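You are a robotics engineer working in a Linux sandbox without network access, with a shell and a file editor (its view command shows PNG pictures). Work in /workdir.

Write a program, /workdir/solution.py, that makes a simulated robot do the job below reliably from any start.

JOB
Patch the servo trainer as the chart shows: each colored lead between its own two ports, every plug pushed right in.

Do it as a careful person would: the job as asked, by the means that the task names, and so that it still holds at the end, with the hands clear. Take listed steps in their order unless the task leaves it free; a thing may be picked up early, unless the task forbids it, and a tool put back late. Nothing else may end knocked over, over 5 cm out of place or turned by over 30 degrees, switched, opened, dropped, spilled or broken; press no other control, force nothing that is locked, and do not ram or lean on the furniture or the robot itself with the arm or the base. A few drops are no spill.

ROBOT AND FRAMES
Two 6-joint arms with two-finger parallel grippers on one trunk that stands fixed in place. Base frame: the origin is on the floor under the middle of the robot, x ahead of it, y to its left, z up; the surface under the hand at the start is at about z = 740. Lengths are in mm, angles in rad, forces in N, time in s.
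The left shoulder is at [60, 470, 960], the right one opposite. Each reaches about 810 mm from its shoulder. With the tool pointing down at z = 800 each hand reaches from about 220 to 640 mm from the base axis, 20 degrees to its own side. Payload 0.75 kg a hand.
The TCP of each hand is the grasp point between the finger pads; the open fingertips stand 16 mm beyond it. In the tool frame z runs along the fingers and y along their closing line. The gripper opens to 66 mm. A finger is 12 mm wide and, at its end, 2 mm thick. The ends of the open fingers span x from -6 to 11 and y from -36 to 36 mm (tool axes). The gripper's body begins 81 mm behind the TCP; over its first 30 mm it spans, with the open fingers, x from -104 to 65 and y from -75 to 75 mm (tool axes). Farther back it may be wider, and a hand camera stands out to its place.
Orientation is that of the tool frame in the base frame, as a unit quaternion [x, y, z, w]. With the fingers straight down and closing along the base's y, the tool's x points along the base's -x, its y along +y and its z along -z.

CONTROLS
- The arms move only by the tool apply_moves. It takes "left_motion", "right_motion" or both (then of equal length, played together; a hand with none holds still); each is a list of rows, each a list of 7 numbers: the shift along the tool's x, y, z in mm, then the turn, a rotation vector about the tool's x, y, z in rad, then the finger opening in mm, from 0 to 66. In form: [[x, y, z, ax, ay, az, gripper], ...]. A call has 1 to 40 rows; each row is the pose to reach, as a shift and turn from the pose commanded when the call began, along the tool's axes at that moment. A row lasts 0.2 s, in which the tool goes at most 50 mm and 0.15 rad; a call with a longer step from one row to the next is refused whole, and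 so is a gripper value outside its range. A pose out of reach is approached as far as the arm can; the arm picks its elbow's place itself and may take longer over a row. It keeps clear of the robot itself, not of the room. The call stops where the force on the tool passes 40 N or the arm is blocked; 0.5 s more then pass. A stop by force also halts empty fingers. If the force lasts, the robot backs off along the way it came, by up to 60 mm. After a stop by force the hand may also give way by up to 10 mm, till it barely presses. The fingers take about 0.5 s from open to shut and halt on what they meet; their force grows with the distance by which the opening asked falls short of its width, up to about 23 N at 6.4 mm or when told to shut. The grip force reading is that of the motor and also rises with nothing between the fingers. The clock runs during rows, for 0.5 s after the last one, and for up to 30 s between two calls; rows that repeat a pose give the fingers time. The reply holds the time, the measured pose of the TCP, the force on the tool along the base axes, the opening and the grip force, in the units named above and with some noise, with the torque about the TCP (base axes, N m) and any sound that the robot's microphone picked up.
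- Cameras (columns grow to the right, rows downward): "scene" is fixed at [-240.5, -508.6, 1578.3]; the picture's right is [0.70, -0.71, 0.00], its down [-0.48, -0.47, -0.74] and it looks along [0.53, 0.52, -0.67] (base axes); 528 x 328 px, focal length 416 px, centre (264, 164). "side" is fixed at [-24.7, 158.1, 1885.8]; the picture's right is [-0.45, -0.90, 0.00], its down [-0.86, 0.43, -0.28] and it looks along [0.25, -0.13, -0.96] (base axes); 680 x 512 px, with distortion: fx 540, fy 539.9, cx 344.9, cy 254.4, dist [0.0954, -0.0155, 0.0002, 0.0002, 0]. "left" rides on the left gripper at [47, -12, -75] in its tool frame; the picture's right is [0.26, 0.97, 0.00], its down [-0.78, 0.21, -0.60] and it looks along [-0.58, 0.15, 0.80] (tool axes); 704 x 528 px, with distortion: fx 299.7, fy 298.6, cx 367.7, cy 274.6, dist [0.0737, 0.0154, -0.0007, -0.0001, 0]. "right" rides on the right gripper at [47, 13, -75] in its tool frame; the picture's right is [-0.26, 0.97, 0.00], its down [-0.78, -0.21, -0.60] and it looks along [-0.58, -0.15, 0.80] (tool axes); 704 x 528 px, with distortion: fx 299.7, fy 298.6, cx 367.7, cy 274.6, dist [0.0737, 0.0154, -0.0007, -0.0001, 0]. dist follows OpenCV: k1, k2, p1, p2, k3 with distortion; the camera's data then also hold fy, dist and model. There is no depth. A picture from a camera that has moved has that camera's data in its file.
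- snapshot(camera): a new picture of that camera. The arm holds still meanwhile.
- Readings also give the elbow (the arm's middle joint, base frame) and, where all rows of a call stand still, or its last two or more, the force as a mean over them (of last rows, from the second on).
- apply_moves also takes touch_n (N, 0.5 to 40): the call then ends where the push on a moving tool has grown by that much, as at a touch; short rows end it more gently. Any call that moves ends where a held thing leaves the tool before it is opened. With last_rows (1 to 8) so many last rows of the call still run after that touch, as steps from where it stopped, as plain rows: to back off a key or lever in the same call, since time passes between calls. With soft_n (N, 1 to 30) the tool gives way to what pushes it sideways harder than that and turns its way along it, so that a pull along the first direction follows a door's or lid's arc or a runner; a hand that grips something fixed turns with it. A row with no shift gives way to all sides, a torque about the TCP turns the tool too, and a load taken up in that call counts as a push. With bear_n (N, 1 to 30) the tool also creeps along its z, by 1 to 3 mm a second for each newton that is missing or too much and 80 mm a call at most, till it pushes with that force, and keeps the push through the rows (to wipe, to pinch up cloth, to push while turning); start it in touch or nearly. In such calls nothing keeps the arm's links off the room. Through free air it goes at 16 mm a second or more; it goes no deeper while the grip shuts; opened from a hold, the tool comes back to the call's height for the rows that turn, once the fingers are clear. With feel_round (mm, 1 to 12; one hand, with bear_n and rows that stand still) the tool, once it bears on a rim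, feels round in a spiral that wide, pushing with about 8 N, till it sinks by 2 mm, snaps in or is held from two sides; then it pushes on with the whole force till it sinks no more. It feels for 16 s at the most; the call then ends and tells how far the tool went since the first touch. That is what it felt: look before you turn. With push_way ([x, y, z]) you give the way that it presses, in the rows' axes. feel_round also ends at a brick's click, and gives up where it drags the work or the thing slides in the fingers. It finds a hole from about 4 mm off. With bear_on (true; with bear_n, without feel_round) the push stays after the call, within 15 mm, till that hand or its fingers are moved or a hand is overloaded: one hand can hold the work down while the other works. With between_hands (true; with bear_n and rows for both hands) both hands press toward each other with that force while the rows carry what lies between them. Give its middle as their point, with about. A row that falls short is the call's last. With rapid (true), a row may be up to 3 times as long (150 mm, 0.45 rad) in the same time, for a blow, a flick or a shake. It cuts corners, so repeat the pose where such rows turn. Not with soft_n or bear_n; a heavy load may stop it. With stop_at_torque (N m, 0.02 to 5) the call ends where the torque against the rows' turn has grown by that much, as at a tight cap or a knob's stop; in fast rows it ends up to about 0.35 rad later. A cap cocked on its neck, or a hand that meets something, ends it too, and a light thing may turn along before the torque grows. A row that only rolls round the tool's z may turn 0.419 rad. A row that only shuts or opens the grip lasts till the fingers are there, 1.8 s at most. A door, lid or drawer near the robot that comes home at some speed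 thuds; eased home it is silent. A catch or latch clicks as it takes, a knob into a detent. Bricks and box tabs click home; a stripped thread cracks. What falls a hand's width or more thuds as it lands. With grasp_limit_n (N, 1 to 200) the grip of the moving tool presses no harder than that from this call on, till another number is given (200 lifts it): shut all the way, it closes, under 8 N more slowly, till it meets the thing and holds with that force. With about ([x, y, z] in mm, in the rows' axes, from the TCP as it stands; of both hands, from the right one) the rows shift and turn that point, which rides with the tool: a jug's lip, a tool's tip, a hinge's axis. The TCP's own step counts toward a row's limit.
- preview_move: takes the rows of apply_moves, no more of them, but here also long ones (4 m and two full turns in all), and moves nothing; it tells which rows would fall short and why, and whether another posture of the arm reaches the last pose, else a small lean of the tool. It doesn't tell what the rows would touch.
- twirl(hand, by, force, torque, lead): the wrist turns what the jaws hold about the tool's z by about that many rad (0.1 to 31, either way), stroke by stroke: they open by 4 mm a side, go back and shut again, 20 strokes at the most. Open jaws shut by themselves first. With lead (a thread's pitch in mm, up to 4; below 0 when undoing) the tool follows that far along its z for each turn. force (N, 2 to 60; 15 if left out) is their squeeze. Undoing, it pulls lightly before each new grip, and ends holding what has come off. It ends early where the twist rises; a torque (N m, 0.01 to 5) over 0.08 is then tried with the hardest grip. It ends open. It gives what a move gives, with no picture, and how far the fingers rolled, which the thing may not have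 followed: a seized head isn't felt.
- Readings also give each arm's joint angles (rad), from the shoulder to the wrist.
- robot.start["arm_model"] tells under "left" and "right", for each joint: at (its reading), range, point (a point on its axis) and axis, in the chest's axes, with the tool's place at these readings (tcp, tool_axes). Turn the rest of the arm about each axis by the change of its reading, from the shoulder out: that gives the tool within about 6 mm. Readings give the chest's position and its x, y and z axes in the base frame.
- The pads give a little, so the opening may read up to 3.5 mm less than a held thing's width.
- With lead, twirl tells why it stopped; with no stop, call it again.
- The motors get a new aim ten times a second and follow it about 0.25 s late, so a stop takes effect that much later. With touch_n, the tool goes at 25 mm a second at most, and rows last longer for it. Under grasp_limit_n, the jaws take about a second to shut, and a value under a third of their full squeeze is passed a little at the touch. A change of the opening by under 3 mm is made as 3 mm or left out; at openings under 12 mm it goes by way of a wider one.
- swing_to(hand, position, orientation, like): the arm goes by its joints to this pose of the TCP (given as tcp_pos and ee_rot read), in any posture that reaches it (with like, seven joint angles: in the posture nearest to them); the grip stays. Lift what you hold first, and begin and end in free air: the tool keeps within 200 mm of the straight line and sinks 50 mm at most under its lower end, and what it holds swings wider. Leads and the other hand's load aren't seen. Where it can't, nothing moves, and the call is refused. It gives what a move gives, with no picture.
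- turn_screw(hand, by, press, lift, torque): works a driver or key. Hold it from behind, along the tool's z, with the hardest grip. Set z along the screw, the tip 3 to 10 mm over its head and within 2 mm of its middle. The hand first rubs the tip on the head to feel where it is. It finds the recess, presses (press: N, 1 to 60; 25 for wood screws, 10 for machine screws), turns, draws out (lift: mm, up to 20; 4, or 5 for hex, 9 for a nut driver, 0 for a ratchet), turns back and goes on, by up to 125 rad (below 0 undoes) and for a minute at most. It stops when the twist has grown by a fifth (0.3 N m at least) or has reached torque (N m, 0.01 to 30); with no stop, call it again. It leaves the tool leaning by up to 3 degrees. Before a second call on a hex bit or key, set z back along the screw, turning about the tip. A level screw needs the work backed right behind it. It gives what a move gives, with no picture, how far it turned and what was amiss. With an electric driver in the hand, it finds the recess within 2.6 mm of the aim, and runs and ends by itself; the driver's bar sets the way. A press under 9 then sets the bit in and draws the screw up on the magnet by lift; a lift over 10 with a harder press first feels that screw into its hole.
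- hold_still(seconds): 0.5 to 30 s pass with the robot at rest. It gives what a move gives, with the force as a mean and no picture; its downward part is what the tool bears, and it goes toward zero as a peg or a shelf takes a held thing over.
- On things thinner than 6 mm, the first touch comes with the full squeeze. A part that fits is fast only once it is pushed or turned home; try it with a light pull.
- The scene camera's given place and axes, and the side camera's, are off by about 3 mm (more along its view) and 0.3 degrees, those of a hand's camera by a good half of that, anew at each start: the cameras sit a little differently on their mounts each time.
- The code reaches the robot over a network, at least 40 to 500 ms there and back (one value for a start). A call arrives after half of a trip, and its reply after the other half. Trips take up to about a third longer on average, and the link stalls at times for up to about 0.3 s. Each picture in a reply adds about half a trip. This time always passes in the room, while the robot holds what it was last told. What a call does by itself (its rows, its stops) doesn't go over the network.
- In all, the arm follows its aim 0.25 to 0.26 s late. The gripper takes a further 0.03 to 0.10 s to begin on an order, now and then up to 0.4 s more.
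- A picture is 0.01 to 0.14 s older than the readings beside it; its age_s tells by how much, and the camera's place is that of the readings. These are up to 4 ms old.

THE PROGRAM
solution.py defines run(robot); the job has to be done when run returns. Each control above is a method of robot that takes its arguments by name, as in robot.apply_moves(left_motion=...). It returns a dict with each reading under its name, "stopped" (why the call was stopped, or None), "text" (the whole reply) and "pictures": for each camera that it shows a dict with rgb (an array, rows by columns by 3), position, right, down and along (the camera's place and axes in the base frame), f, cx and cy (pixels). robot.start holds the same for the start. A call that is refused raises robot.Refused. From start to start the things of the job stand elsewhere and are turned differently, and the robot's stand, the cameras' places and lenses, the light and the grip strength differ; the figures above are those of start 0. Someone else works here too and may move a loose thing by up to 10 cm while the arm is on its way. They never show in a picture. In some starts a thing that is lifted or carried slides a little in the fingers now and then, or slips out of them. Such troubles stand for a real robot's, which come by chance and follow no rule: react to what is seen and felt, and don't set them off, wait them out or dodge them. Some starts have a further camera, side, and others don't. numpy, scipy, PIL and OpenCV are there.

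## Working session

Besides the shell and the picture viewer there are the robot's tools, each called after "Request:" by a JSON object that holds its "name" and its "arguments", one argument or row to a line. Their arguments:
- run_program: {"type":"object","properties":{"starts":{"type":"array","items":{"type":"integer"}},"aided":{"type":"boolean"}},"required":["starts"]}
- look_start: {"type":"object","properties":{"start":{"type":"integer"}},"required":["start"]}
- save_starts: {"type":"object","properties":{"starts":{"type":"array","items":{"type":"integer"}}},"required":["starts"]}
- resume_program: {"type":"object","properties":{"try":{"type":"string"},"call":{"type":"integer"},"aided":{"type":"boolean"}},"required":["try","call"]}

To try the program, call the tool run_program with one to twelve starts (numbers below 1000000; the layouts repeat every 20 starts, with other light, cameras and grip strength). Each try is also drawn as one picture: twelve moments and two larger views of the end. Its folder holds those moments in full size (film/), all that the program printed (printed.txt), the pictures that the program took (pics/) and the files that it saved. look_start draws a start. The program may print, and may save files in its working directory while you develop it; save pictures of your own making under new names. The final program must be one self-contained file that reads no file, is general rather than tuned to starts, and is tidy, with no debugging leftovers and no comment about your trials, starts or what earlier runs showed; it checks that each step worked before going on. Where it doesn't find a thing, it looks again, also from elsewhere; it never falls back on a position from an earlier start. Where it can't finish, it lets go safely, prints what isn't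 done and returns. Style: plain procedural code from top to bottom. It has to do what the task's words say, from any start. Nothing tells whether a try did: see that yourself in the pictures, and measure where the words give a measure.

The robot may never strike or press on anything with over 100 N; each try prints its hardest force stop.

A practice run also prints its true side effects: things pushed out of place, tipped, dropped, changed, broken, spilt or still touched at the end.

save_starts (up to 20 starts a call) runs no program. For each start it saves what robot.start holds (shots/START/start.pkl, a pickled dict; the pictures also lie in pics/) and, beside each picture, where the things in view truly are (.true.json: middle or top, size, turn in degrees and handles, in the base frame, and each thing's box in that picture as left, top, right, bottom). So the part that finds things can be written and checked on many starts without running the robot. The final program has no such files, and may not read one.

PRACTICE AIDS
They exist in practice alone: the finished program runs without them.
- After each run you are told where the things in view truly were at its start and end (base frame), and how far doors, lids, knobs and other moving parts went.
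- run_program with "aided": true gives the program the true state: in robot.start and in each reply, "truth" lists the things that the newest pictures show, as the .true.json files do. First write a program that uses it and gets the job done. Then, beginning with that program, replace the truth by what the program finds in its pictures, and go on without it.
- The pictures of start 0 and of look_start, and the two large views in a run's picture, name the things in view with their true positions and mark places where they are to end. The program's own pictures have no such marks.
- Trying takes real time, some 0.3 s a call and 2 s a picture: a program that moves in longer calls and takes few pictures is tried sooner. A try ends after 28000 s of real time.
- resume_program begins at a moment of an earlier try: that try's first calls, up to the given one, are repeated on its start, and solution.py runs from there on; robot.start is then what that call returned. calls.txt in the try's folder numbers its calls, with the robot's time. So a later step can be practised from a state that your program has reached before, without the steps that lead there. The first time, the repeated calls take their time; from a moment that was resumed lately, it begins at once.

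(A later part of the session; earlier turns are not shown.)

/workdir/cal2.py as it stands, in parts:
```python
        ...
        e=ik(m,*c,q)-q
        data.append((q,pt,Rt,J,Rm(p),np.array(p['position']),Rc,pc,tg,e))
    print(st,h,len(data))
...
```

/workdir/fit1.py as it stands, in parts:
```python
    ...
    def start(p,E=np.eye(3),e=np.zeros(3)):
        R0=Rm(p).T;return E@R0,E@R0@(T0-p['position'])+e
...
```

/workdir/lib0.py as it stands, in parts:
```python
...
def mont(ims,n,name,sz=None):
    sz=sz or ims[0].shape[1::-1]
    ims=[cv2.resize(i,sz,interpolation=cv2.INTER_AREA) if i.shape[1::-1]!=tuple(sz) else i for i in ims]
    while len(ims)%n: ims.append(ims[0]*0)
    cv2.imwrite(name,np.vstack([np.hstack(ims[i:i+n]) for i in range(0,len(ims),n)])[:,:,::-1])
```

```bash
cd /workdir; mkdir -p src; cat > src/a_base.py <<'E'
"""Patch the servo trainer as its chart shows.

Lengths are in mm, angles in rad unless a name says degrees. A pose is a 4 x 4 matrix.
The trainer's frame has its origin on the table under the middle of the row of ports,
x into the ports and z up. A plug's frame has its origin in the middle of its body and
x along its pin.
"""
import cv2
import numpy as np
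from scipy import ndimage
from scipy.optimize import least_squares
from scipy.spatial.transform import Rotation

HANDS = ("left", "right")
OTHER = {"left": "right", "right": "left"}
SIDE = {"left": 1.0, "right": -1.0}
JOINTS = [0, 1, 3, 4, 5, 6]
TABLE_Z = 740.0

PORT_Y = 297.5 - np.cumsum([0, 70, 45, 45, 70, 45, 45, 70, 45, 70, 45, 45])
MODULES = ((0, 0), (1, 3), (4, 6), (7, 8), (9, 11))
PORT_Z = 46.0
RING_R = 8.6
PANEL_HALF = 31.05
PANEL_Z = (3.2, 79.7)
LABEL_X = (4.95, 54.5)
BOX_SIZE = (100.0, 331.0, 84.2)

S = {}


# ---------------------------------------------------------------- geometry

def pose(rot=None, pos=None):
    out = np.eye(4)
    if rot is not None:
        out[:3, :3] = rot
    if pos is not None:
        out[:3, 3] = pos
    return out


def shift(x=0.0, y=0.0, z=0.0):
    return pose(pos=[x, y, z])


def turn(axis, degrees):
    return pose(Rotation.from_euler(axis, degrees, degrees=True).as_matrix())


def twist(v):
    return pose(Rotation.from_rotvec(v[3:6]).as_matrix(), v[:3])


def untwist(t):
    return np.r_[t[:3, 3], Rotation.from_matrix(t[:3, :3]).as_rotvec()]


def inv(t):
    return pose(t[:3, :3].T, -t[:3, :3].T @ t[:3, 3])


def carry(t, points):
    return np.asarray(points, float) @ t[:3, :3].T + t[:3, 3]


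def blend(a, b, u):
    rot = Rotation.from_matrix(a[:3, :3].T @ b[:3, :3]).as_rotvec()
    return pose(a[:3, :3] @ Rotation.from_rotvec(u * rot).as_matrix(), a[:3, 3] + u * (b[:3, 3] - a[:3, 3]))


def heading(t):
    return np.degrees(np.arctan2(t[1, 0], t[0, 0]))


def wrap(degrees):
    return (degrees + 180.0) % 360.0 - 180.0


def tool_at(pos, yaw=0.0, tilt=0.0, roll=0.0):
    """The tool over pos, facing yaw, its fingers tilted forward from straight down."""
    return pose(pos=pos) @ turn("z", yaw) @ turn("x", roll) @ turn("y", 180.0 - tilt)


# ---------------------------------------------------------------- cameras

def make_view(picture):
    axes = np.array([picture["right"], picture["down"], picture["along"]], float).T
    rgb = np.asarray(picture["rgb"]).astype(np.float32)
    return {"rgb": rgb, "gray": cv2.GaussianBlur(rgb.mean(2), (0, 0), 0.7),
            "pose": pose(Rotation.from_matrix(axes).as_matrix(), picture["position"]),
            "f": np.array([picture["f"], picture.get("fy", picture["f"])], float),
            "c": np.array([picture["cx"], picture["cy"]], float),
            "dist": np.array(picture.get("dist", np.zeros(5)), float)}


def pixels(view, cam_points):
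    """Pixels of points given in the camera's frame; far outside for those not in front."""
    depth = np.maximum(cam_points[..., 2], 1e-3)
    x = np.clip(cam_points[..., 0] / depth, -2.0, 2.0)
    y = np.clip(cam_points[..., 1] / depth, -2.0, 2.0)
    k1, k2, p1, p2, k3 = view["dist"]
    r = x * x + y * y
    gain = np.maximum(1 + r * (k1 + r * (k2 + r * k3)), 0.7)
    u = x * gain + 2 * p1 * x * y + p2 * (r + 2 * x * x)
    v = y * gain + 2 * p2 * x * y + p1 * (r + 2 * y * y)
    return np.stack([u, v], -1) * view["f"] + view["c"]


def project(view, points):
    return pixels(view, carry(inv(view["pose"]), points))


def cam_rays(view, uv):
    matrix = np.array([[view["f"][0], 0, view["c"][0]], [0, view["f"][1], view["c"][1]], [0, 0, 1]])
    flat = cv2.undistortPoints(np.asarray(uv, float).reshape(-1, 1, 2), matrix, view["dist"]).reshape(-1, 2)
    return np.c_[flat, np.ones(len(flat))]


def sample(image, uv, outside=np.nan):
    uv = np.asarray(uv, np.float32)
    flat = uv.reshape(-1, 2)
    count = len(flat)
    flat = np.pad(flat, ((0, -count % 1024), (0, 0))).reshape(-1, 1024, 2)
    got = cv2.remap(image, flat, None, cv2.INTER_LINEAR, borderValue=(outside,) * 4)
    return got.reshape((-1,) + image.shape[2:])[:count].reshape(uv.shape[:-1] + image.shape[2:])


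def edge_search(image, uv, normals, span):
    """The steepest rise of image along each normal: offset, steepness, level and validity."""
    steps = np.arange(-span - 0.5, span + 0.6, 0.5)
    profile = sample(image, uv[:, None] + steps[None, :, None] * normals[:, None])
    ok = np.isfinite(profile).all(1)
    profile = np.nan_to_num(profile)
    slope = profile[:, 2:] - profile[:, :-2]
    rows = np.arange(len(uv))
    best = np.clip(slope.argmax(1), 1, slope.shape[1] - 2)
    before, peak, after = slope[rows, best - 1], slope[rows, best], slope[rows, best + 1]
    offset = steps[1:-1][best] + 0.25 * (before - after) / np.minimum(before - 2 * peak + after, -1e-6)
    return offset, peak, profile[rows, best + 1], ok & (peak >= before) & (peak >= after)

E
cat > src/c_trainer.py <<'E'

# ---------------------------------------------------------------- the trainer

def trainer_edges():
    """Points on the printed edges, with the way from dark to light and the face's normal."""
    front, top = [-1, 0, 0], [0, 0, 1]
    rows = []
    for y in PORT_Y:
        for angle in np.arange(16) * np.pi / 8:
            out = np.array([0, np.cos(angle), np.sin(angle)])
            rows.append([np.array([0, y, PORT_Z]) + RING_R * out, -out, front])
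    for first, last in MODULES:
        high, low = PORT_Y[first] + PANEL_HALF, PORT_Y[last] - PANEL_HALF
        for y in np.linspace(low + 6, high - 6, int((high - low) / 8)):
            rows.append([[0, y, PANEL_Z[1]], [0, 0, 1], front])
            rows.append([[0, y, PANEL_Z[0]], [0, 0, -1], front])
            rows.append([[LABEL_X[0], y, BOX_SIZE[2]], [-1, 0, 0], top])
            rows.append([[LABEL_X[1], y, BOX_SIZE[2]], [1, 0, 0], top])
        for y, way in ((high, 1), (low, -1)):
            if abs(y) < PORT_Y[0]:
                for u in np.linspace(0.1, 0.9, 14):
                    rows.append([[0, y, PANEL_Z[0] + u * np.ptp(PANEL_Z)], [0, way, 0], front])
                    rows.append([[LABEL_X[0] + u * np.ptp(LABEL_X), y, BOX_SIZE[2]], [0, way, 0], top])
    return np.array(rows, float).transpose(1, 0, 2)


EDGES, EDGE_WAYS, EDGE_FACES = trainer_edges()


def edges_in_view(view, seen):
    """Pixels, normals and visibility of the edges, for the trainer's pose in the camera's frame."""
    points = carry(seen, EDGES)
    rot = seen[:3, :3].T
    uv = pixels(view, points)
    along = pixels(view, points + 0.1 * np.cross(EDGE_FACES, EDGE_WAYS) @ rot) - uv
    across = pixels(view, points + 0.1 * EDGE_WAYS @ rot) - uv
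    normals = np.c_[-along[:, 1], along[:, 0]]
    normals *= (np.sign((normals * across).sum(1)) / (np.linalg.norm(normals, axis=1) + 1e-9))[:, None]
    facing = ((EDGE_FACES @ rot) * points).sum(1) < -0.15 * np.linalg.norm(points, axis=1)
    clear = sample(view["clear"], uv, 0.0) > 0.99 if "clear" in view else np.isfinite(sample(view["gray"], uv))
    return uv, normals, facing & clear & (points[:, 2] > 20)


def track_trainer(view, seen, spans, prior=(30.0, 0.2)):
    """Fit the trainer's pose in the camera's frame to the picture's edges."""
    weights = 1.0 / np.repeat(prior, 3)
    first = seen
    for span in spans:
        uv, normals, visible = edges_in_view(view, seen)
        offset, peak, level, ok = edge_search(view["gray"], uv, normals, span)
        ok &= visible & (peak > 0.08 * level) & (peak > 2.5)
        if ok.sum() < 12:
            return {"seen": seen, "hits": 0, "share": 0.0}
        target, normals, points = (uv + offset[:, None] * normals)[ok], normals[ok], EDGES[ok]
        for _ in range(4):
            at = carry(seen, points)
            here = pixels(view, at)
            miss = ((here - target) * normals).sum(1)
            slope = np.stack([((pixels(view, at + 0.01 * e) - here) * normals).sum(1) * 100 for e in np.eye(3)], 1)
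            jac = np.c_[slope, np.cross(at, slope)]
            trust = 1 / (1 + (miss * 6 / span) ** 2) / 0.3
            info = jac.T @ (jac * trust[:, None])
            step = np.linalg.solve(info + np.diag(weights ** 2),
                                   -jac.T @ (miss * trust) - weights ** 2 * untwist(seen @ inv(first)))
            seen = twist(step) @ seen
    hits = int((np.abs(miss) < 0.7).sum())
    return {"seen": seen, "hits": hits, "share": hits / visible.sum(), "info": info}


def trainer_guesses(view, count=4):
    """Likely trainer poses: its dark labels on the white top, matched in a view from above."""
    scale = 3.0
    xs, ys = np.meshgrid(np.arange(-21, 87, scale), np.arange(-348, 349, scale), indexing="ij")
    template = ((xs > 0) & (np.abs(ys) < BOX_SIZE[1])).astype(np.float32)
    template[(xs <= 0) | (np.abs(ys) >= BOX_SIZE[1])] = 0.5
    for first, last in MODULES:
        template[(xs > LABEL_X[0]) & (xs < LABEL_X[1]) & (ys < PORT_Y[first] + PANEL_HALF)
                 & (ys > PORT_Y[last] - PANEL_HALF)] = 0.0
    template = cv2.GaussianBlur(template, (0, 0), 0.8)
    template -= cv2.GaussianBlur(template, (0, 0), 3.0)
    gx, gy = np.meshgrid(np.arange(300, 850, scale), np.arange(-650, 750, scale), indexing="ij")
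    grid = np.stack([gx, gy, np.full_like(gx, TABLE_Z + BOX_SIZE[2])], -1)
    found = []
    for yaw in np.arange(-20, 20.1, 1.0):
        frame = shift(550, 0, 0) @ turn("z", yaw) @ shift(-550, 0, 0)
        flat = np.log(sample(view["gray"], project(view, carry(frame, grid)), 60.0) + 20)
        flat = np.clip(flat - cv2.GaussianBlur(flat, (0, 0), 3.0), -0.3, 0.3)
        match = cv2.matchTemplate(flat, template, cv2.TM_CCORR)
        for _ in range(2):
            i, j = np.unravel_index(match.argmax(), match.shape)
            found.append((match[i, j], frame @ shift(gx[i, j] - xs[0, 0], gy[i, j] - ys[0, 0], TABLE_Z)))
            match[max(i - 5, 0):i + 6, max(j - 10, 0):j + 11] = -np.inf
    guesses = []
    for _, guess in sorted(found, key=lambda item: -item[0]):
        if all(np.linalg.norm(guess[:3, 3] - known[:3, 3]) > 25 for known in guesses):
            guesses.append(guess)
    return guesses[:count]

E
cat > t1.py <<'E'
exec(open('src/a_base.py').read()+open('src/c_trainer.py').read())
import pickle,time
np.set_printoptions(suppress=True,linewidth=200,precision=1)
TR={}
for i in range(20):
    s=pickle.load(open(f'shots/{i}/start.pkl','rb'));o=[]
    for c in ('scene','side'):
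        v=make_view(s['pictures'][c]);t0=time.time();G=trainer_guesses(v)
        F=[track_trainer(v,inv(v['pose'])@g,(3,2,2),(5,.005)) for g in G]
        k=int(np.argmax([f['hits'] for f in F]));T=v['pose']@F[k]['seen']
        o.append(f"{c} k{k} {T[:3,3]} {heading(T):.1f} {[f['hits'] for f in F]} {F[k]['share']:.2f}")
        if F[k]['hits']>TR.get(i,(0,))[0]:TR[i]=(F[k]['hits'],T)
    print(i,*o,round(time.time()-t0,1))
pickle.dump(TR,open('trainers.pkl','wb'))
E
python3 t1.py
```

```text
0 scene k0 [463.   61.7 749.5] 0.1 [620, 466, 347, 388] 0.86 side k0 [470.6  62.3 744.8] 0.0 [487, 382, 91, 92] 0.67 0.5
1 scene k0 [519.5  60.4 738.4] -0.0 [265, 207, 55, 65] 1.00 side k0 [520.5  60.7 740. ] -0.0 [577, 422, 328, 251] 0.80 0.5
2 scene k0 [515.4  60.3 741.6] 0.1 [266, 196, 79, 50] 1.00 side k0 [520.7  58.6 742.3] 0.1 [570, 465, 302, 120] 0.79 0.4
3 scene k0 [521.  -38.4 741.3] -0.0 [266, 194, 51, 53] 1.00 side k0 [527.9 -35.5 740.7] -0.1 [616, 419, 231, 122] 0.85 0.5
4 scene k0 [520.2  60.7 742.6] -0.1 [621, 469, 68, 56] 0.86 side k0 [514.9  49.5 743.7] -0.0 [694, 436, 514, 347] 0.96 0.5
5 scene k0 [475.4 -36.9 737.8] -0.1 [470, 387, 88, 47] 0.70 side k0 [465.9 -43.  743.6] -0.0 [694, 515, 49, 65] 0.96 0.5
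6 scene k0 [518.2   9.9 742.3] -0.2 [266, 197, 57, 60] 1.00 side k0 [521.2  10.7 744.7] -0.1 [715, 521, 121, 101] 0.99 0.5
7 scene k0 [477.4 108.4 745.8] -0.1 [700, 482, 477, 85] 0.97 side k0 [476.4 111.1 742.8] 0.0 [565, 456, 416, 314] 0.78 0.5
8 scene k0 [520.4  65.2 744.4] -0.2 [610, 473, 312, 61] 0.84 side k0 [522.7  63.5 744. ] -0.1 [526, 352, 442, 292] 0.93 0.5
9 scene k0 [512.7   7.2 739.9] 0.3 [266, 203, 181, 50] 1.00 side k0 [520.    7.1 737.1] 0.1 [646, 456, 91, 63] 0.89 0.4
10 scene k0 [518.2  14.8 744.8] 0.0 [480, 413, 337, 95] 0.76 side k0 [518.    9.9 744.3] -0.1 [681, 487, 46, 86] 0.94 0.4
11 scene k0 [520.2  63.9 739.7] 0.1 [705, 480, 57, 171] 0.97 side k0 [520.7  56.1 746.7] -0.1 [701, 392, 339, 502] 0.97 0.5
12 scene k0 [515.1   8.4 737.8] -0.1 [266, 176, 111, 77] 1.00 side k0 [515.5   6.5 741. ] 0.2 [699, 501, 374, 31] 0.97 0.5
13 scene k0 [523.6 112.6 736.3] 0.2 [546, 120, 114, 118] 0.75 side k0 [517.4 104.7 742.4] -0.1 [692, 519, 55, 48] 0.96 0.6
14 scene k0 [478.5 -28.6 743. ] -0.1 [264, 208, 50, 45] 0.99 side k0 [466.4 -40.7 741.1] -0.1 [492, 432, 332, 124] 0.68 0.4
15 scene k0 [467.1 -37.8 736.7] 0.0 [266, 178, 193, 111] 1.00 side k1 [468.1 -35.9 741.8] -0.0 [367, 402, 200, 289] 0.56 0.5
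16 scene k0 [514.9  14.5 745. ] -0.0 [643, 498, 59, 69] 0.89 side k0 [521.3  18.1 739.7] -0.0 [261, 176, 192, 179] 0.98 0.5
17 scene k0 [524.7   5.3 737.2] -0.0 [266, 178, 198, 182] 1.00 side k0 [516.8   2.3 737.7] -0.0 [720, 392, 474, 522] 0.99 0.5
18 scene k0 [523.5   8.  740. ] -0.1 [671, 496, 180, 71] 0.93 side k0 [516.   -2.1 739.5] -0.0 [673, 448, 387, 501] 0.93 0.4
19 scene k0 [510.1  10.2 739.9] 0.3 [712, 517, 128, 126] 0.98 side k0 [515.1  11.2 739.7] -0.0 [652, 489, 426, 291] 0.90 0.5
```

```bash
cd /workdir; cat > t2.py <<'E'
exec(open('src/a_base.py').read()+open('src/c_trainer.py').read())
import pickle
from lib0 import mont
TR=pickle.load(open('trainers.pkl','rb'));ims=[]
for i in range(20):
    s=pickle.load(open(f'shots/{i}/start.pkl','rb'));T=TR[i][1].copy();T[2,3]=740
    X,Y=np.meshgrid(np.arange(30,-345,-1.6),np.arange(530,-530,-1.6),indexing='ij');P=carry(T,np.stack([X,Y,X*0+7],-1))
    c=[]
    for cam in ('scene','side'):
        v=make_view(s['pictures'][cam]);im=sample(v['rgb'],project(v,P),0.);c.append(im/np.percentile(im.mean(2),85)*150)
    w=[np.clip(cv2.GaussianBlur(a.mean(2),(0,0),8)/120,0,1)**8*(3 if k else 1)+1e-9 for k,a in enumerate(c)]
    im=np.clip((c[0]*w[0][...,None]+c[1]*w[1][...,None])/(w[0]+w[1])[...,None],0,255).astype(np.uint8).copy()
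    cv2.line(im,(int((530-331)/1.6),19),(int((530+331)/1.6),19),(255,0,255),1)
    cv2.putText(im,f'{i} {T[0,3]:.0f} {T[1,3]:.0f}',(2,14),0,.5,(0,0,255),1);ims.append(im)
mont(ims,3,'v/a.png')
E
python3 t2.py
```

```text
(no output)
```

View /workdir/v/a.png

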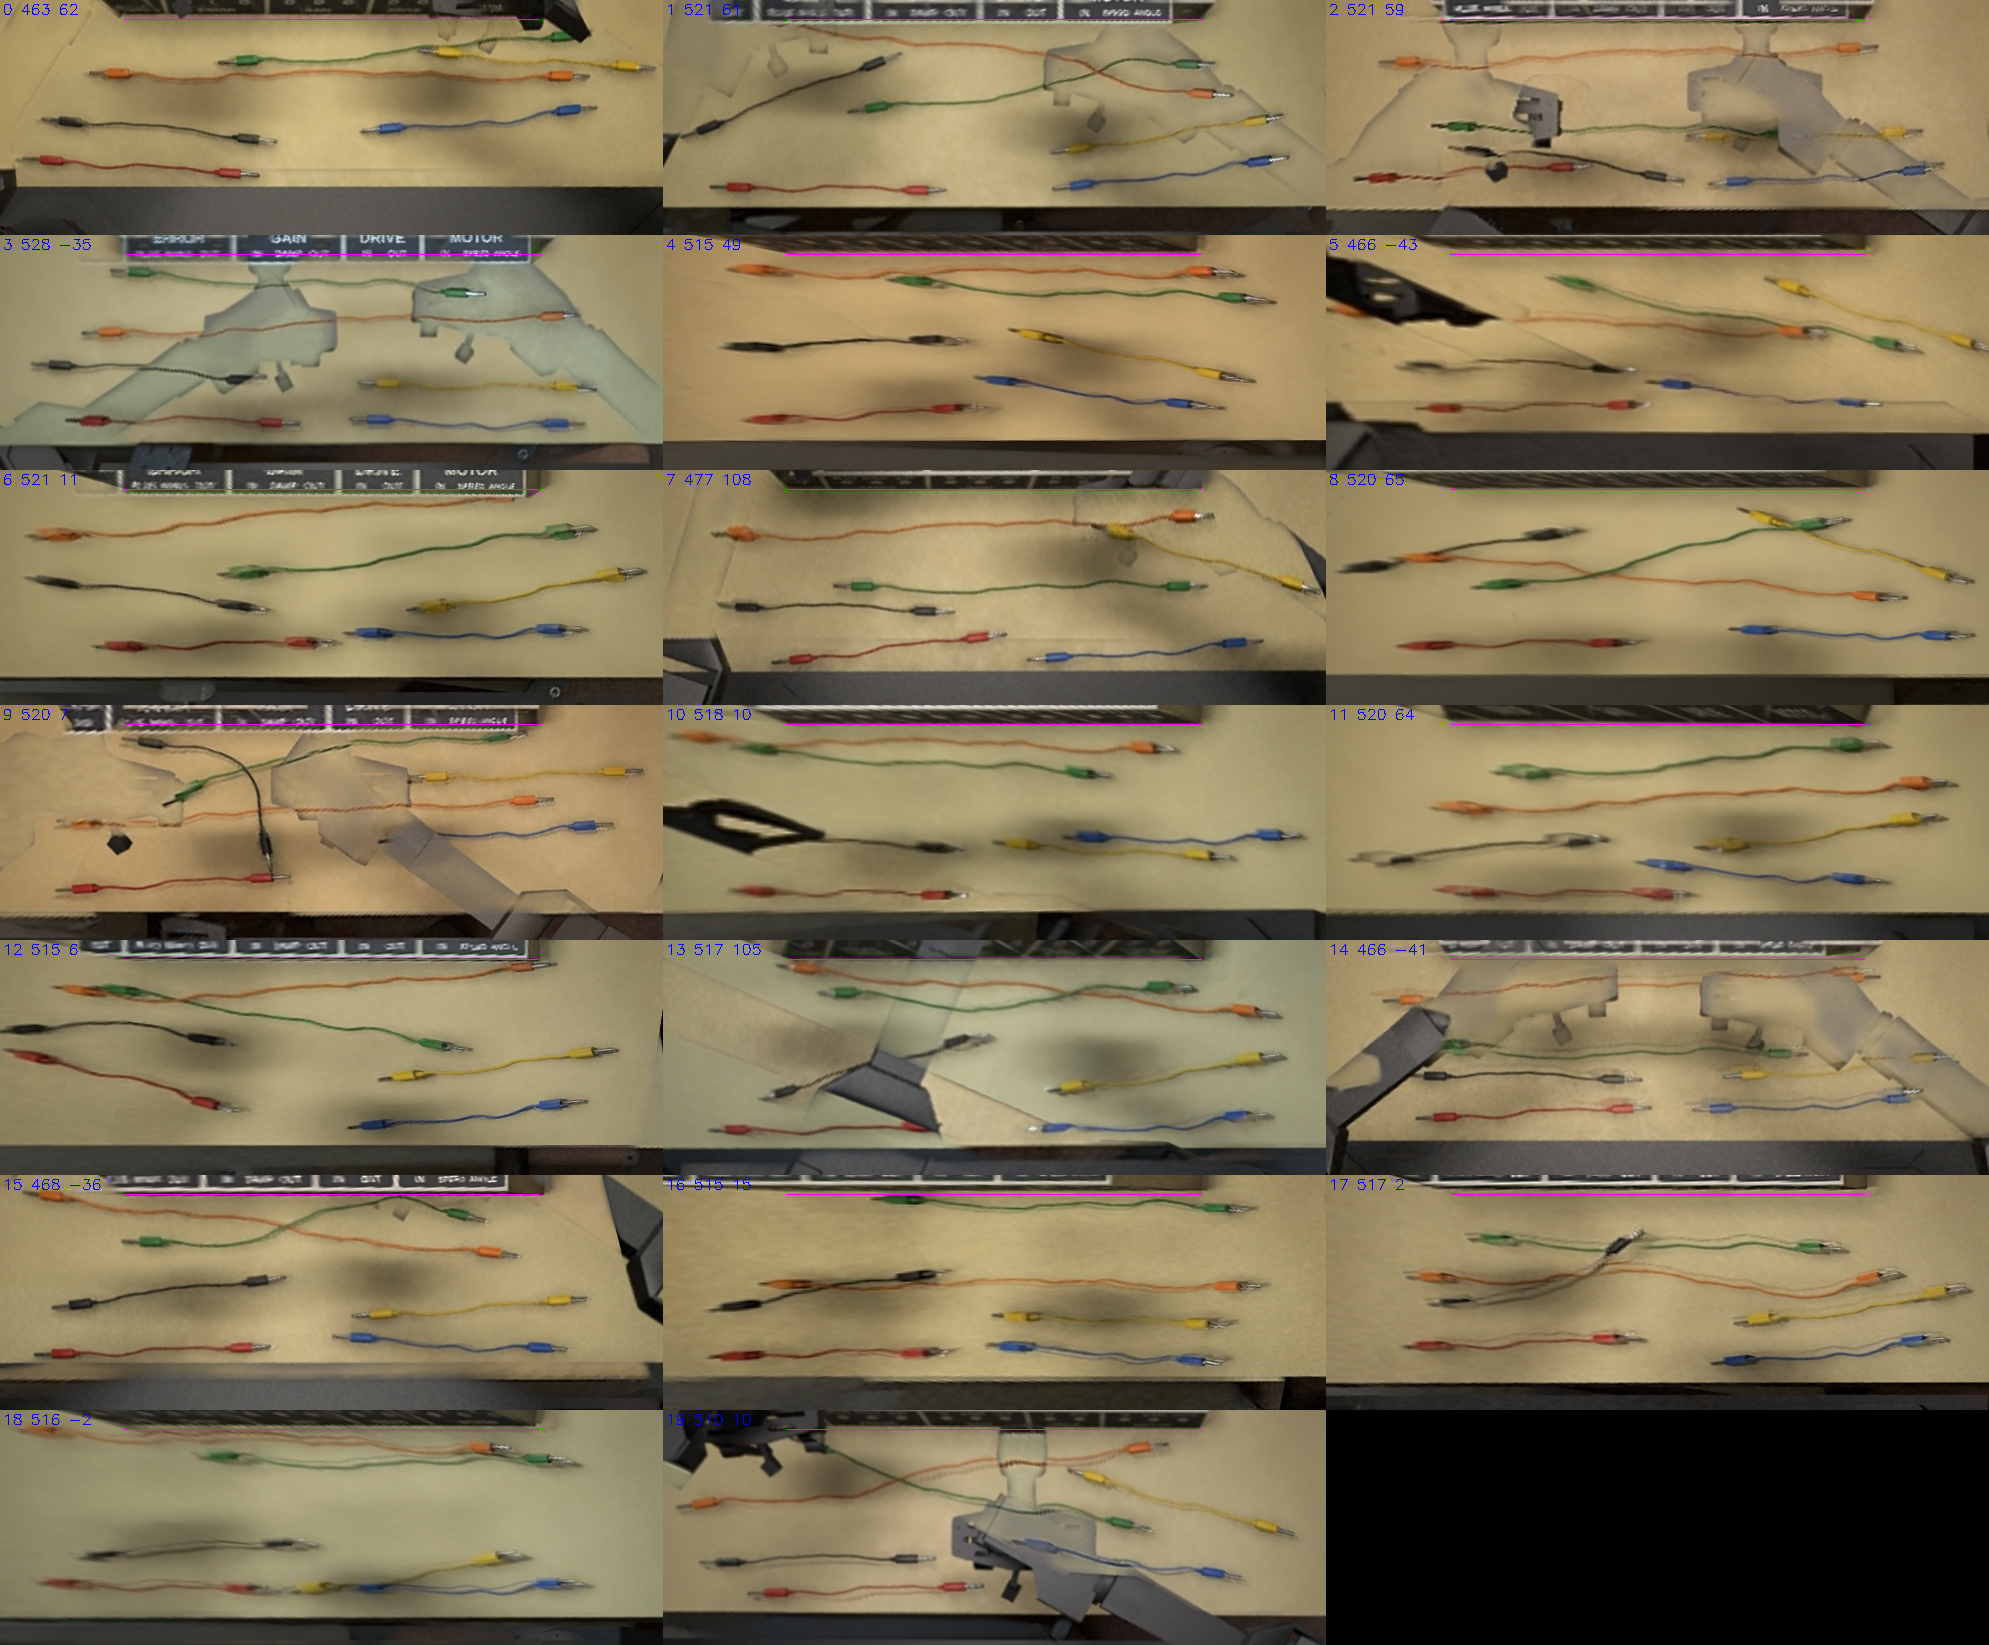

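```bash
cd /workdir; cat > src/b_arm.py <<'E'

# ---------------------------------------------------------------- the arms

def about_z(angle):
    c, s = np.cos(angle), np.sin(angle)
    return np.array([[c, -s, 0], [s, c, 0], [0, 0, 1]])


def about_y(angle):
    c, s = np.cos(angle), np.sin(angle)
    return np.array([[c, 0, s], [0, 1, 0], [-s, 0, c]])


def set_up_arm(hand, start):
    model = start["arm_model"][hand]
    points = np.array(model["point"], float)[JOINTS]
    at = np.array(model["at"], float)[JOINTS]
    way = np.sign(model["axis"][0][2])
    read = read_pose(hand, start)
    S[hand] = {"shoulder": points[1] + start["chest position"],
               "signs": np.array([way, 1, 1, way, 1, way]),
               "upper": (about_z(way * at[0]) @ about_y(at[1])).T @ (points[2] - points[1]) * [1, 0, 1],
               "fore": np.linalg.norm(points[4] - points[2]),
               "hand": np.linalg.norm(model["tcp"] - points[4]),
               "range": np.array(model["range"], float)[JOINTS],
               "mount": inv(read) @ make_view(start["pictures"][hand])["pose"],
               "errors": np.zeros(12), "aim": read, "way": np.zeros(6), "grip": 66.0, "lost": True}


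def read_pose(hand, reply):
    return pose(Rotation.from_quat(reply[hand + "_ee_rot"]).as_matrix(), reply[hand + "_tcp_pos"])


def arm_chain(hand, q):
    """The tool's pose by the motors' readings q, with the elbow and the wrist."""
    arm = S[hand]
    a = q * arm["signs"]
    rot = about_z(a[0]) @ about_y(a[1])
    elbow = arm["shoulder"] + rot @ arm["upper"]
    rot = rot @ about_y(a[2])
    wrist = elbow + rot[:, 2] * arm["fore"]
    rot = rot @ about_z(a[3]) @ about_y(a[4]) @ about_z(a[5])
    return pose(rot, wrist + rot[:, 2] * arm["hand"]), elbow, wrist


def motor_pose(hand, q):
    return arm_chain(hand, q)[0]


def motor_joints(hand, tool):
    """The elbow-up posture that gives this pose by the motors' readings, or None."""
    arm = S[hand]
    reach = tool[:3, 3] - tool[:3, 2] * arm["hand"] - arm["shoulder"]
    upper, span = np.linalg.norm(arm["upper"]), np.linalg.norm(reach)
    bend = (span ** 2 - upper ** 2 - arm["fore"] ** 2) / (2 * upper * arm["fore"])
    if abs(bend) > 1:
        return None
    bend, kink = np.arccos(bend), np.arctan2(arm["upper"][0], arm["upper"][2])
    base = np.arctan2(reach[1], reach[0])
    lean = np.arccos(reach[2] / span) - np.arctan2(arm["fore"] * np.sin(bend), upper + arm["fore"] * np.cos(bend))
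    rest = (about_z(base) @ about_y(lean + bend)).T @ tool[:3, :3]
    return arm["signs"] * [base, lean - kink, bend + kink, np.arctan2(rest[1, 2], rest[0, 2]),
                           np.arccos(np.clip(rest[2, 2], -1, 1)), np.arctan2(rest[2, 1], -rest[2, 0])]


def true_pose(hand, q, errors=None):
    errors = S[hand]["errors"] if errors is None else errors
    return motor_pose(hand, q + errors[:6]) @ twist(errors[6:])


def joints_for(hand, tool):
    errors = S[hand]["errors"]
    q = motor_joints(hand, tool @ inv(twist(errors[6:])))
    return None if q is None else q - errors[:6]


def hand_pose(hand):
    return true_pose(hand, S[hand]["q"])


def jacobian(hand, q):
    here = motor_pose(hand, q)
    columns = []
    for nudge in np.eye(6) * 1e-5:
        there = motor_pose(hand, q + nudge)
        columns.append(np.r_[there[:3, 3] - here[:3, 3], untwist(there @ inv(here))[3:]] / 1e-5)
    return np.array(columns).T


def take_readings(reply):
    for hand in HANDS:
        arm = S[hand]
        coarse = np.array(reply[hand + "_joint angles"], float)[JOINTS]
        fine = motor_joints(hand, read_pose(hand, reply))
        arm["q"] = fine if fine is not None and np.abs(fine - coarse).max() < 0.01 else coarse
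        arm["force"] = np.array(reply[hand + "_ft_force"], float)
        arm["opening"] = reply[hand + "_opening"]
    return reply


def drag(hand, q, way):
    """How far each motor's aim has to lead its joint to move it this way against friction and weight."""
    tool, elbow, wrist = arm_chain(hand, q)
    out = (0.7 * wrist + 0.3 * tool[:3, 3])[:2]
    shoulder_arm = np.linalg.norm(out - S[hand]["shoulder"][:2])
    elbow_arm = np.linalg.norm(out - elbow[:2])
    low = -np.array([0.001, 0.018 + 5.4e-5 * shoulder_arm, 0.002 + 4e-5 * elbow_arm, 0.004, 0.004, 0.003])
    high = np.array([0.001, -0.003, 0.003, 0.004, 0.004, 0.003])
    return (high + low) / 2 + way * (high - low) / 2


def play(hand, aims, grips, **options):
    """Send the motors' aims (poses) and the openings, one of each for a row."""
    arm = S[hand]
    for first in range(0, len(aims), 40):
        back = inv(arm["aim"])
        rows = [untwist(back @ aim).tolist() + [float(grip)]
                for aim, grip in zip(aims[first:first + 40], grips[first:first + 40])]
        reply = take_readings(S["robot"].apply_moves(**{hand + "_motion": rows}, **options))
        arm["aim"], arm["grip"] = aims[first + len(rows) - 1], rows[-1][6]
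        if reply["stopped"] or "short" in reply["text"]:
            arm["aim"], arm["lost"] = motor_pose(hand, arm["q"]), True
            return False
    return True


def follow(hand, postures, grip=None, rest=0, **options):
    """Lead the joints through these postures, each motor's aim ahead of its joint by its drag."""
    arm = S[hand]
    aims, before = [], arm["q"]
    for q in postures:
        arm["way"] = np.where(np.abs(q - before) > 7e-4, np.sign(q - before), arm["way"])
        before = np.where(np.abs(q - before) > 7e-4, q, before)
        aim, last = motor_pose(hand, q + drag(hand, q, arm["way"])), aims[-1] if aims else arm["aim"]
        step = untwist(inv(last) @ aim)
        parts = int(max(np.linalg.norm(step[:3]) / 48, np.linalg.norm(step[3:]) / 0.14)) + 1
        aims += [blend(last, aim, (k + 1) / parts) for k in range(parts)]
    aims += aims[-1:] * rest
    return play(hand, aims, [arm["grip"] if grip is None else grip] * len(aims), **options)


def line(start, goal, step, angle=0.12):
    change = untwist(inv(start) @ goal)
    count = int(max(np.linalg.norm(change[:3]) / step, np.linalg.norm(change[3:]) / angle)) + 1
    return [blend(start, goal, (k + 1) / count) for k in range(count)]


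def swing(hand, q):
    """Go by the joints; this also makes the motors' aim known."""
    arm = S[hand]
    aim = motor_pose(hand, q)
    like = np.zeros(7)
    like[JOINTS] = q
    reply = S["robot"].swing_to(hand=hand, position=aim[:3, 3].tolist(), like=like.tolist(),
                                orientation=Rotation.from_matrix(aim[:3, :3]).as_quat().tolist())
    take_readings(reply)
    arm["aim"], arm["way"], arm["lost"] = aim, np.zeros(6), bool(reply["stopped"])


def look(hand):
    """A picture of the hand's camera, placed where that camera truly is."""
    arm = S[hand]
    view = make_view(S["robot"].snapshot(camera=hand)["pictures"][hand])
    q = motor_joints(hand, view["pose"] @ inv(arm["mount"]))
    if q is not None and np.abs(q - arm["q"]).max() < 0.1:
        arm["q"] = q
    view.update(hand=hand, q=arm["q"], opening=arm["opening"], pose=hand_pose(hand) @ arm["mount"])
    return view

E
cat > src/dev.py <<'E'

import pickle,time as _time
np.set_printoptions(suppress=True,linewidth=200,precision=1)
LOG=[]
_f=open('log.txt','w')
def say(*a):
    print(f"[{S.get('calls',0)} {S.get('t',0):.0f}s]",*a,file=_f);_f.flush()
def wrap_robot(robot):
    class W: pass
    w=W();w.Refused=robot.Refused;w.start=robot.start
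    def mk(n):
        def f(**k):
            r=getattr(robot,n)(**k);S['calls']=S.get('calls',0)+1;S['t']=r.get('time',S.get('t',0))
            LOG.append((n,k,{a:b for a,b in r.items() if a!='pictures'}))
            if r.get('stopped') or 'short' in r['text']: say('STOP',r['stopped'],[l for l in r['text'].split('\n') if not l.startswith(('left_','right_','chest','time'))])
            return r
        return f
    for n in ('apply_moves','snapshot','swing_to','hold_still','preview_move'): setattr(w,n,mk(n))
    return w
VIEWS=[]
_look=look
def look(hand):
    v=_look(hand);VIEWS.append({**{k:x for k,x in v.items() if k not in('rgb','gray','clear')},'rgb':v['rgb'].astype(np.uint8),'call':S['calls']});return v
def dump():
    pickle.dump((LOG,VIEWS,{k:v for k,v in S.items() if k!='robot'}),open('log.pkl','wb'))
E
cat > src/x1.py <<'E'
def go(hand,T,step=35,**k):
    qs=[joints_for(hand,t) for t in line(hand_pose(hand),T,step)]
    follow(hand,qs,**k)
    say(hand,T[:3,3],'err',hand_pose(hand)[:3,3]-T[:3,3],((S[hand]['q']-qs[-1])*1000).round(),S[hand]['way'])
def run(robot):
    S['robot']=wrap_robot(robot)
    for h in HANDS: set_up_arm(h,robot.start)
    take_readings(robot.start)
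    try:
        for h in HANDS:
            say(motor_pose(h,S[h]['q'])[:3,3],robot.start[h+'_tcp_pos'],S[h]['q']*1000,robot.start[h+'_joint angles'])
            swing(h,joints_for(h,tool_at([300,SIDE[h]*350,1020],0,20)))
        for h in HANDS:
            s=SIDE[h]
            for p,y,t,r in (([310,150,1000],-15,40,0),([330,120,1000],0,65,0),([380,100,920],-30,40,0),([400,150,860],15,35,0),([330,250,850],-45,20,0),([380,330,880],-60,30,0),([330,100,840],0,5,0),([400,60,860],40,35,0),([330,350,980],0,10,0)):
                go(h,tool_at([p[0],s*p[1],p[2]],s*y,t,s*r));look(h)
        go('right',tool_at([350,-50,900],0,0),grip=20,rest=3);look('right')
        go('left',tool_at([350,130,930],-90,75));look('left')
        go('right',tool_at([350,-50,900],90,0),rest=1);look('left')
        go('left',tool_at([330,130,850],-90,30));look('left')
        for g in (14,30,45,66):
            go('right',tool_at([300,-150,800],90,0),grip=g,rest=4);look('right')
        go('left',tool_at([330,350,950],0,10))
        for d in ([3,0,0],[6,0,0],[6,2,0],[6,2,2],[6,2,0],[4,2,0],[4,0,0],[4,0,-2],[0,0,0],[0,0,1],[0,1,1],[0,0,0]):
            go('right',tool_at(np.array([380,-100,820])+d,0,25),step=10 if any(d) else 30)
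        for k in range(3):
            take_readings(S['robot'].hold_still(seconds=2));say(hand_pose('right')[:3,3])
    finally: dump()
E
cat src/a_base.py src/b_arm.py src/c_trainer.py src/dev.py src/x1.py > solution.py
```

```text
(no output)
```

Request:
{"name": "run_program", "arguments": {
  "starts": [3]
}}

```text
start 3: the program ran to its end; ended at 87 s after 70 calls; force stops 0; side effects: none; picture: runs/004_start3/film.png
truly, at the start (base frame, mm): red lead middle [257.0, 199.0, 743.0]; red plug middle [262.0, 352.0, 747.0], turned 169.0 degrees; red plug middle [251.0, 46.0, 747.0], turned 7.0 degrees; yellow lead middle [311.0, -271.0, 743.0]; yellow plug middle [314.0, -118.0, 747.0], turned 169.0 degrees; yellow plug middle [309.0, -424.0, 747.0], turned 169.0 degrees; blue lead middle [249.0, -258.0, 743.0]; blue plug middle [256.0, -105.0, 747.0], turned 170.0 degrees; blue plug middle [249.0, -411.0, 747.0], turned 7.0 degrees; black lead middle [340.0, 252.0, 743.0]; black plug middle [343.0, 404.0, 747.0], turned 5.0 degrees; black plug middle [327.0, 99.0, 747.0], turned 169.0 degrees; green lead middle [477.0, 15.0, 743.0]; green plug middle [492.0, 278.0, 747.0], turned 167.0 degrees; green plug middle [465.0, -247.0, 747.0], turned 168.0 degrees; orange lead middle [413.0, -38.0, 743.0]
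truly, at the end (base frame, mm): red lead middle [257.0, 199.0, 743.0]; red plug middle [262.0, 352.0, 747.0], turned 169.0 degrees; red plug middle [251.0, 46.0, 747.0], turned 7.0 degrees; yellow lead middle [311.0, -271.0, 743.0]; yellow plug middle [314.0, -118.0, 747.0], turned 169.0 degrees; yellow plug middle [309.0, -424.0, 747.0], turned 169.0 degrees; blue lead middle [249.0, -258.0, 743.0]; blue plug middle [256.0, -105.0, 747.0], turned 170.0 degrees; blue plug middle [249.0, -411.0, 747.0], turned 7.0 degrees; black lead middle [340.0, 252.0, 743.0]; black plug middle [343.0, 404.0, 747.0], turned 5.0 degrees; black plug middle [327.0, 99.0, 747.0], turned 169.0 degrees; green lead middle [477.0, 15.0, 743.0]; green plug middle [492.0, 278.0, 747.0], turned 167.0 degrees; green plug middle [465.0, -247.0, 747.0], turned 168.0 degrees; orange lead middle [413.0, -38.0, 743.0]
```

```bash
cd /workdir; cat runs/004_start3/log.txt
```

```text
[0 0s] [ 279.7   77.9 1083.6] [279.7, 77.9, 1083.6] [1060.4  347.6 1016.4    0.4 1789.3 1060.5] [1.059, 0.349, 0.0, 1.014, 0.0, 1.791, 1.059]
[1 2s] [ 316.8 -158.3 1085.8] [317.0, -158.2, 1085.6] [ 880.7  165.9 1272.8    2.4 1712.6  879.1] [0.88, 0.166, 0.0, 1.272, 0.002, 1.712, 0.878]
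[3 6s] left [ 310.  150. 1000.] err [-0.3  1.   0.9] [-3. -4. -2. 11.  4. -2.] [ 1.  1. -1. -1. -1.  1.]
[5 8s] left [ 330.  120. 1000.] err [-0.1  0.7  0. ] [-1. -3.  3.  2. -3.  4.] [ 1.  1. -1. -1.  1.  1.]
[7 9s] left [380. 100. 920.] err [-1.3  0.3  0.4] [ 4. -3.  1. -1.  6.  3.] [-1.  1. -1.  1. -1. -1.]
[9 12s] left [400. 150. 860.] err [-1.2 -0.7 -0.7] [ 2. -2.  5. -2. -7.  2.] [-1.  1. -1.  1.  1.  1.]
[11 14s] left [330. 250. 850.] err [-0.5 -0.9  1.4] [  7.  -4.  -2. -20.   5.  24.] [-1. -1.  1.  1.  1. -1.]
[13 15s] left [380. 330. 880.] err [-1.  -0.6  0.8] [  6.  -5.   0. -14.  -0.  13.] [-1.  1. -1.  1.  1. -1.]
[15 18s] left [330. 100. 840.] err [-0.1  2.  -0.6] [-1. -5. 11. -3. -8. -1.] [ 1.  1. -1.  1.  1.  1.]
[17 20s] left [400.  60. 860.] err [-0.8  1.  -1.9] [ -1.  -5.  13.   4. -10.   1.] [ 1.  1. -1. -1.  1.  1.]
[19 23s] left [330. 350. 980.] err [-1.9 -2.1  1.6] [12. -7.  2. -5.  1. 12.] [-1. -1.  1.  1.  1. -1.]
[21 25s] right [ 310. -150. 1000.] err [-0.3 -1.5  0.3] [-3. -6.  3.  8. -2. -0.] [ 1.  1. -1. -1. -1.  1.]
[23 27s] right [ 330. -120. 1000.] err [-0.2 -0.4 -0.1] [-3. -6.  1.  9. -8. -7.] [ 1.  1. -1. -1.  1.  1.]
[25 29s] right [ 380. -100.  920.] err [-1.4  0.1 -0.4] [  4.  -1.   3. -10.   2.   8.] [-1.  1. -1.  1. -1. -1.]
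[27 31s] right [ 400. -150.  860.] err [-1.6  0.8 -1.4] [ 3.  2.  2.  1. -2.  3.] [-1.  1. -1.  1.  1.  1.]
[29 34s] right [ 330. -250.  850.] err [-2.  -0.5  0.8] [ 2. -7.  6.  1.  2.  1.] [-1. -1.  1.  1.  1. -1.]
[31 35s] right [ 380. -330.  880.] err [-0.6  0.7  1.2] [ 2. -5.  2.  2. -0. -4.] [-1.  1. -1.  1.  1. -1.]
[33 38s] right [ 330. -100.  840.] err [ 0.8 -0.9 -0.8] [-2.  0.  3. -1. -3. -2.] [ 1.  1. -1.  1.  1.  1.]
[35 40s] right [400. -60. 860.] err [-0.1 -0.7 -2.6] [-3.  1.  5.  6. -6. -1.] [ 1.  1. -1. -1.  1.  1.]
[37 43s] right [ 330. -350.  980.] err [-0.7  1.8  1.2] [ 6. -4. -0.  1. -1.  1.] [-1. -1.  1.  1.  1. -1.]
[39 46s] right [350. -50. 900.] err [-0.8  0.1 -1.4] [-1.  2.  0.  5.  0.  0.] [ 1.  1. -1.  1.  1.  1.]
[41 50s] left [350. 130. 930.] err [ 0.   1.9 -1.1] [-4. -3.  3. -8. -5.  4.] [ 1.  1. -1. -1.  1. -1.]
[43 53s] right [350. -50. 900.] err [0.4 0.7 1.8] [ 1.  0. -6. -2.  5.  4.] [ 1. -1. -1. -1.  1. -1.]
[45 56s] left [330. 130. 850.] err [-0.4  0.8  0.2] [-1. -2.  3.  1.  1.  7.] [ 1.  1. -1. -1. -1.  1.]
[47 58s] right [ 300. -150.  800.] err [-2.2  0.7  1.4] [ 5. -4.  1.  0.  5.  5.] [-1. -1.  1.  1. -1. -1.]
[49 60s] right [ 300. -150.  800.] err [-2.1 -0.9 -0.8] [ 2. -1.  6.  4. -1. -4.] [-1.  1.  1.  1. -1. -1.]
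[51 62s] right [ 300. -150.  800.] err [0.4 0.2 2.4] [ 1. -8.  4. -4. -3.  4.] [-1. -1. -1. -1. -1.  1.]
[53 63s] right [ 300. -150.  800.] err [0.3 1.6 0.8] [ 1. -0. -3.  2. -1.  1.] [-1.  1. -1.  1. -1. -1.]
[55 67s] left [330. 350. 950.] err [-0.1 -0.3  2.4] [ 1. -9.  1.  0. -1. -4.] [-1. -1. -1. -1.  1.  1.]
[56 70s] right [ 383. -100.  820.] err [-0.6 -1.1 -0.9] [ 1. -1.  6. -5. -3.  4.] [ 1.  1. -1. -1.  1.  1.]
[57 71s] right [ 386. -100.  820.] err [-2.   0.3 -1.6] [ 2.  1.  2.  5. -2. -2.] [-1.  1. -1.  1.  1. -1.]
[58 72s] right [386. -98. 820.] err [-0.4 -0.2 -0.7] [-1.  1. -1.  7.  1. -4.] [-1.  1. -1. -1.  1.  1.]
[59 73s] right [386. -98. 822.] err [ 0.6 -0.6 -1.3] [-1.  5. -4. -1.  4.  7.] [ 1. -1. -1. -1.  1.  1.]
[60 74s] right [386. -98. 820.] err [ 0.6 -0.2  1.2] [-0. -2.  0. -3.  1.  2.] [ 1. -1.  1. -1. -1. -1.]
[61 74s] right [384. -98. 820.] err [-0.3 -0.4 -0.2] [-1. -1.  1.  4. -0. -4.] [ 1. -1.  1.  1. -1.  1.]
[62 75s] right [ 384. -100.  820.] err [-0.7 -0.3 -0.2] [ 2.  0. -0. -0.  4. -1.] [-1. -1.  1. -1. -1.  1.]
[63 76s] right [ 384. -100.  818.] err [-0.9 -1.  -0.7] [ 2.  1.  1. -2.  5.  4.] [-1.  1.  1. -1. -1.  1.]
[64 77s] right [ 380. -100.  820.] err [-0.4 -1.3 -1.4] [-0.  1.  4. -3. -2.  7.] [ 1. -1.  1.  1. -1.  1.]
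[65 78s] right [ 380. -100.  821.] err [-0.4  0.2  0.7] [ 0.  1. -7.  9. 11. -5.] [ 1. -1. -1.  1.  1. -1.]
[66 78s] right [380. -99. 821.] err [ 0.2 -1.4 -0.2] [-2. -1.  3. -0.  0.  1.] [ 1.  1.  1. -1. -1.  1.]
[67 79s] right [ 380. -100.  820.] err [-0.8 -1.1 -1.5] [-0.  1.  4.  1. -2. -0.] [ 1.  1.  1. -1. -1.  1.]
[68 82s] [ 378.7 -101.3  818.1]
[69 84s] [ 378.7 -101.5  817.4]
[70 87s] [ 378.6 -101.7  817. ]
```

```bash
cd /workdir; python3 -c "
from lib0 import *
LOG,V,S=pickle.load(open('runs/004_start3/log.pkl','rb'))
b=lambda i:np.clip(255*(V[i]['rgb']/255.)**.6,0,255).astype(np.uint8)
mont([b(i) for i in (19,20,21,22)],2,'v/a.png')
mont([V[i]['rgb'] for i in (0,1,2,3,4,5,6,7,8)],3,'v/b.png',(528,396))
"
```

```text
(no output)
```

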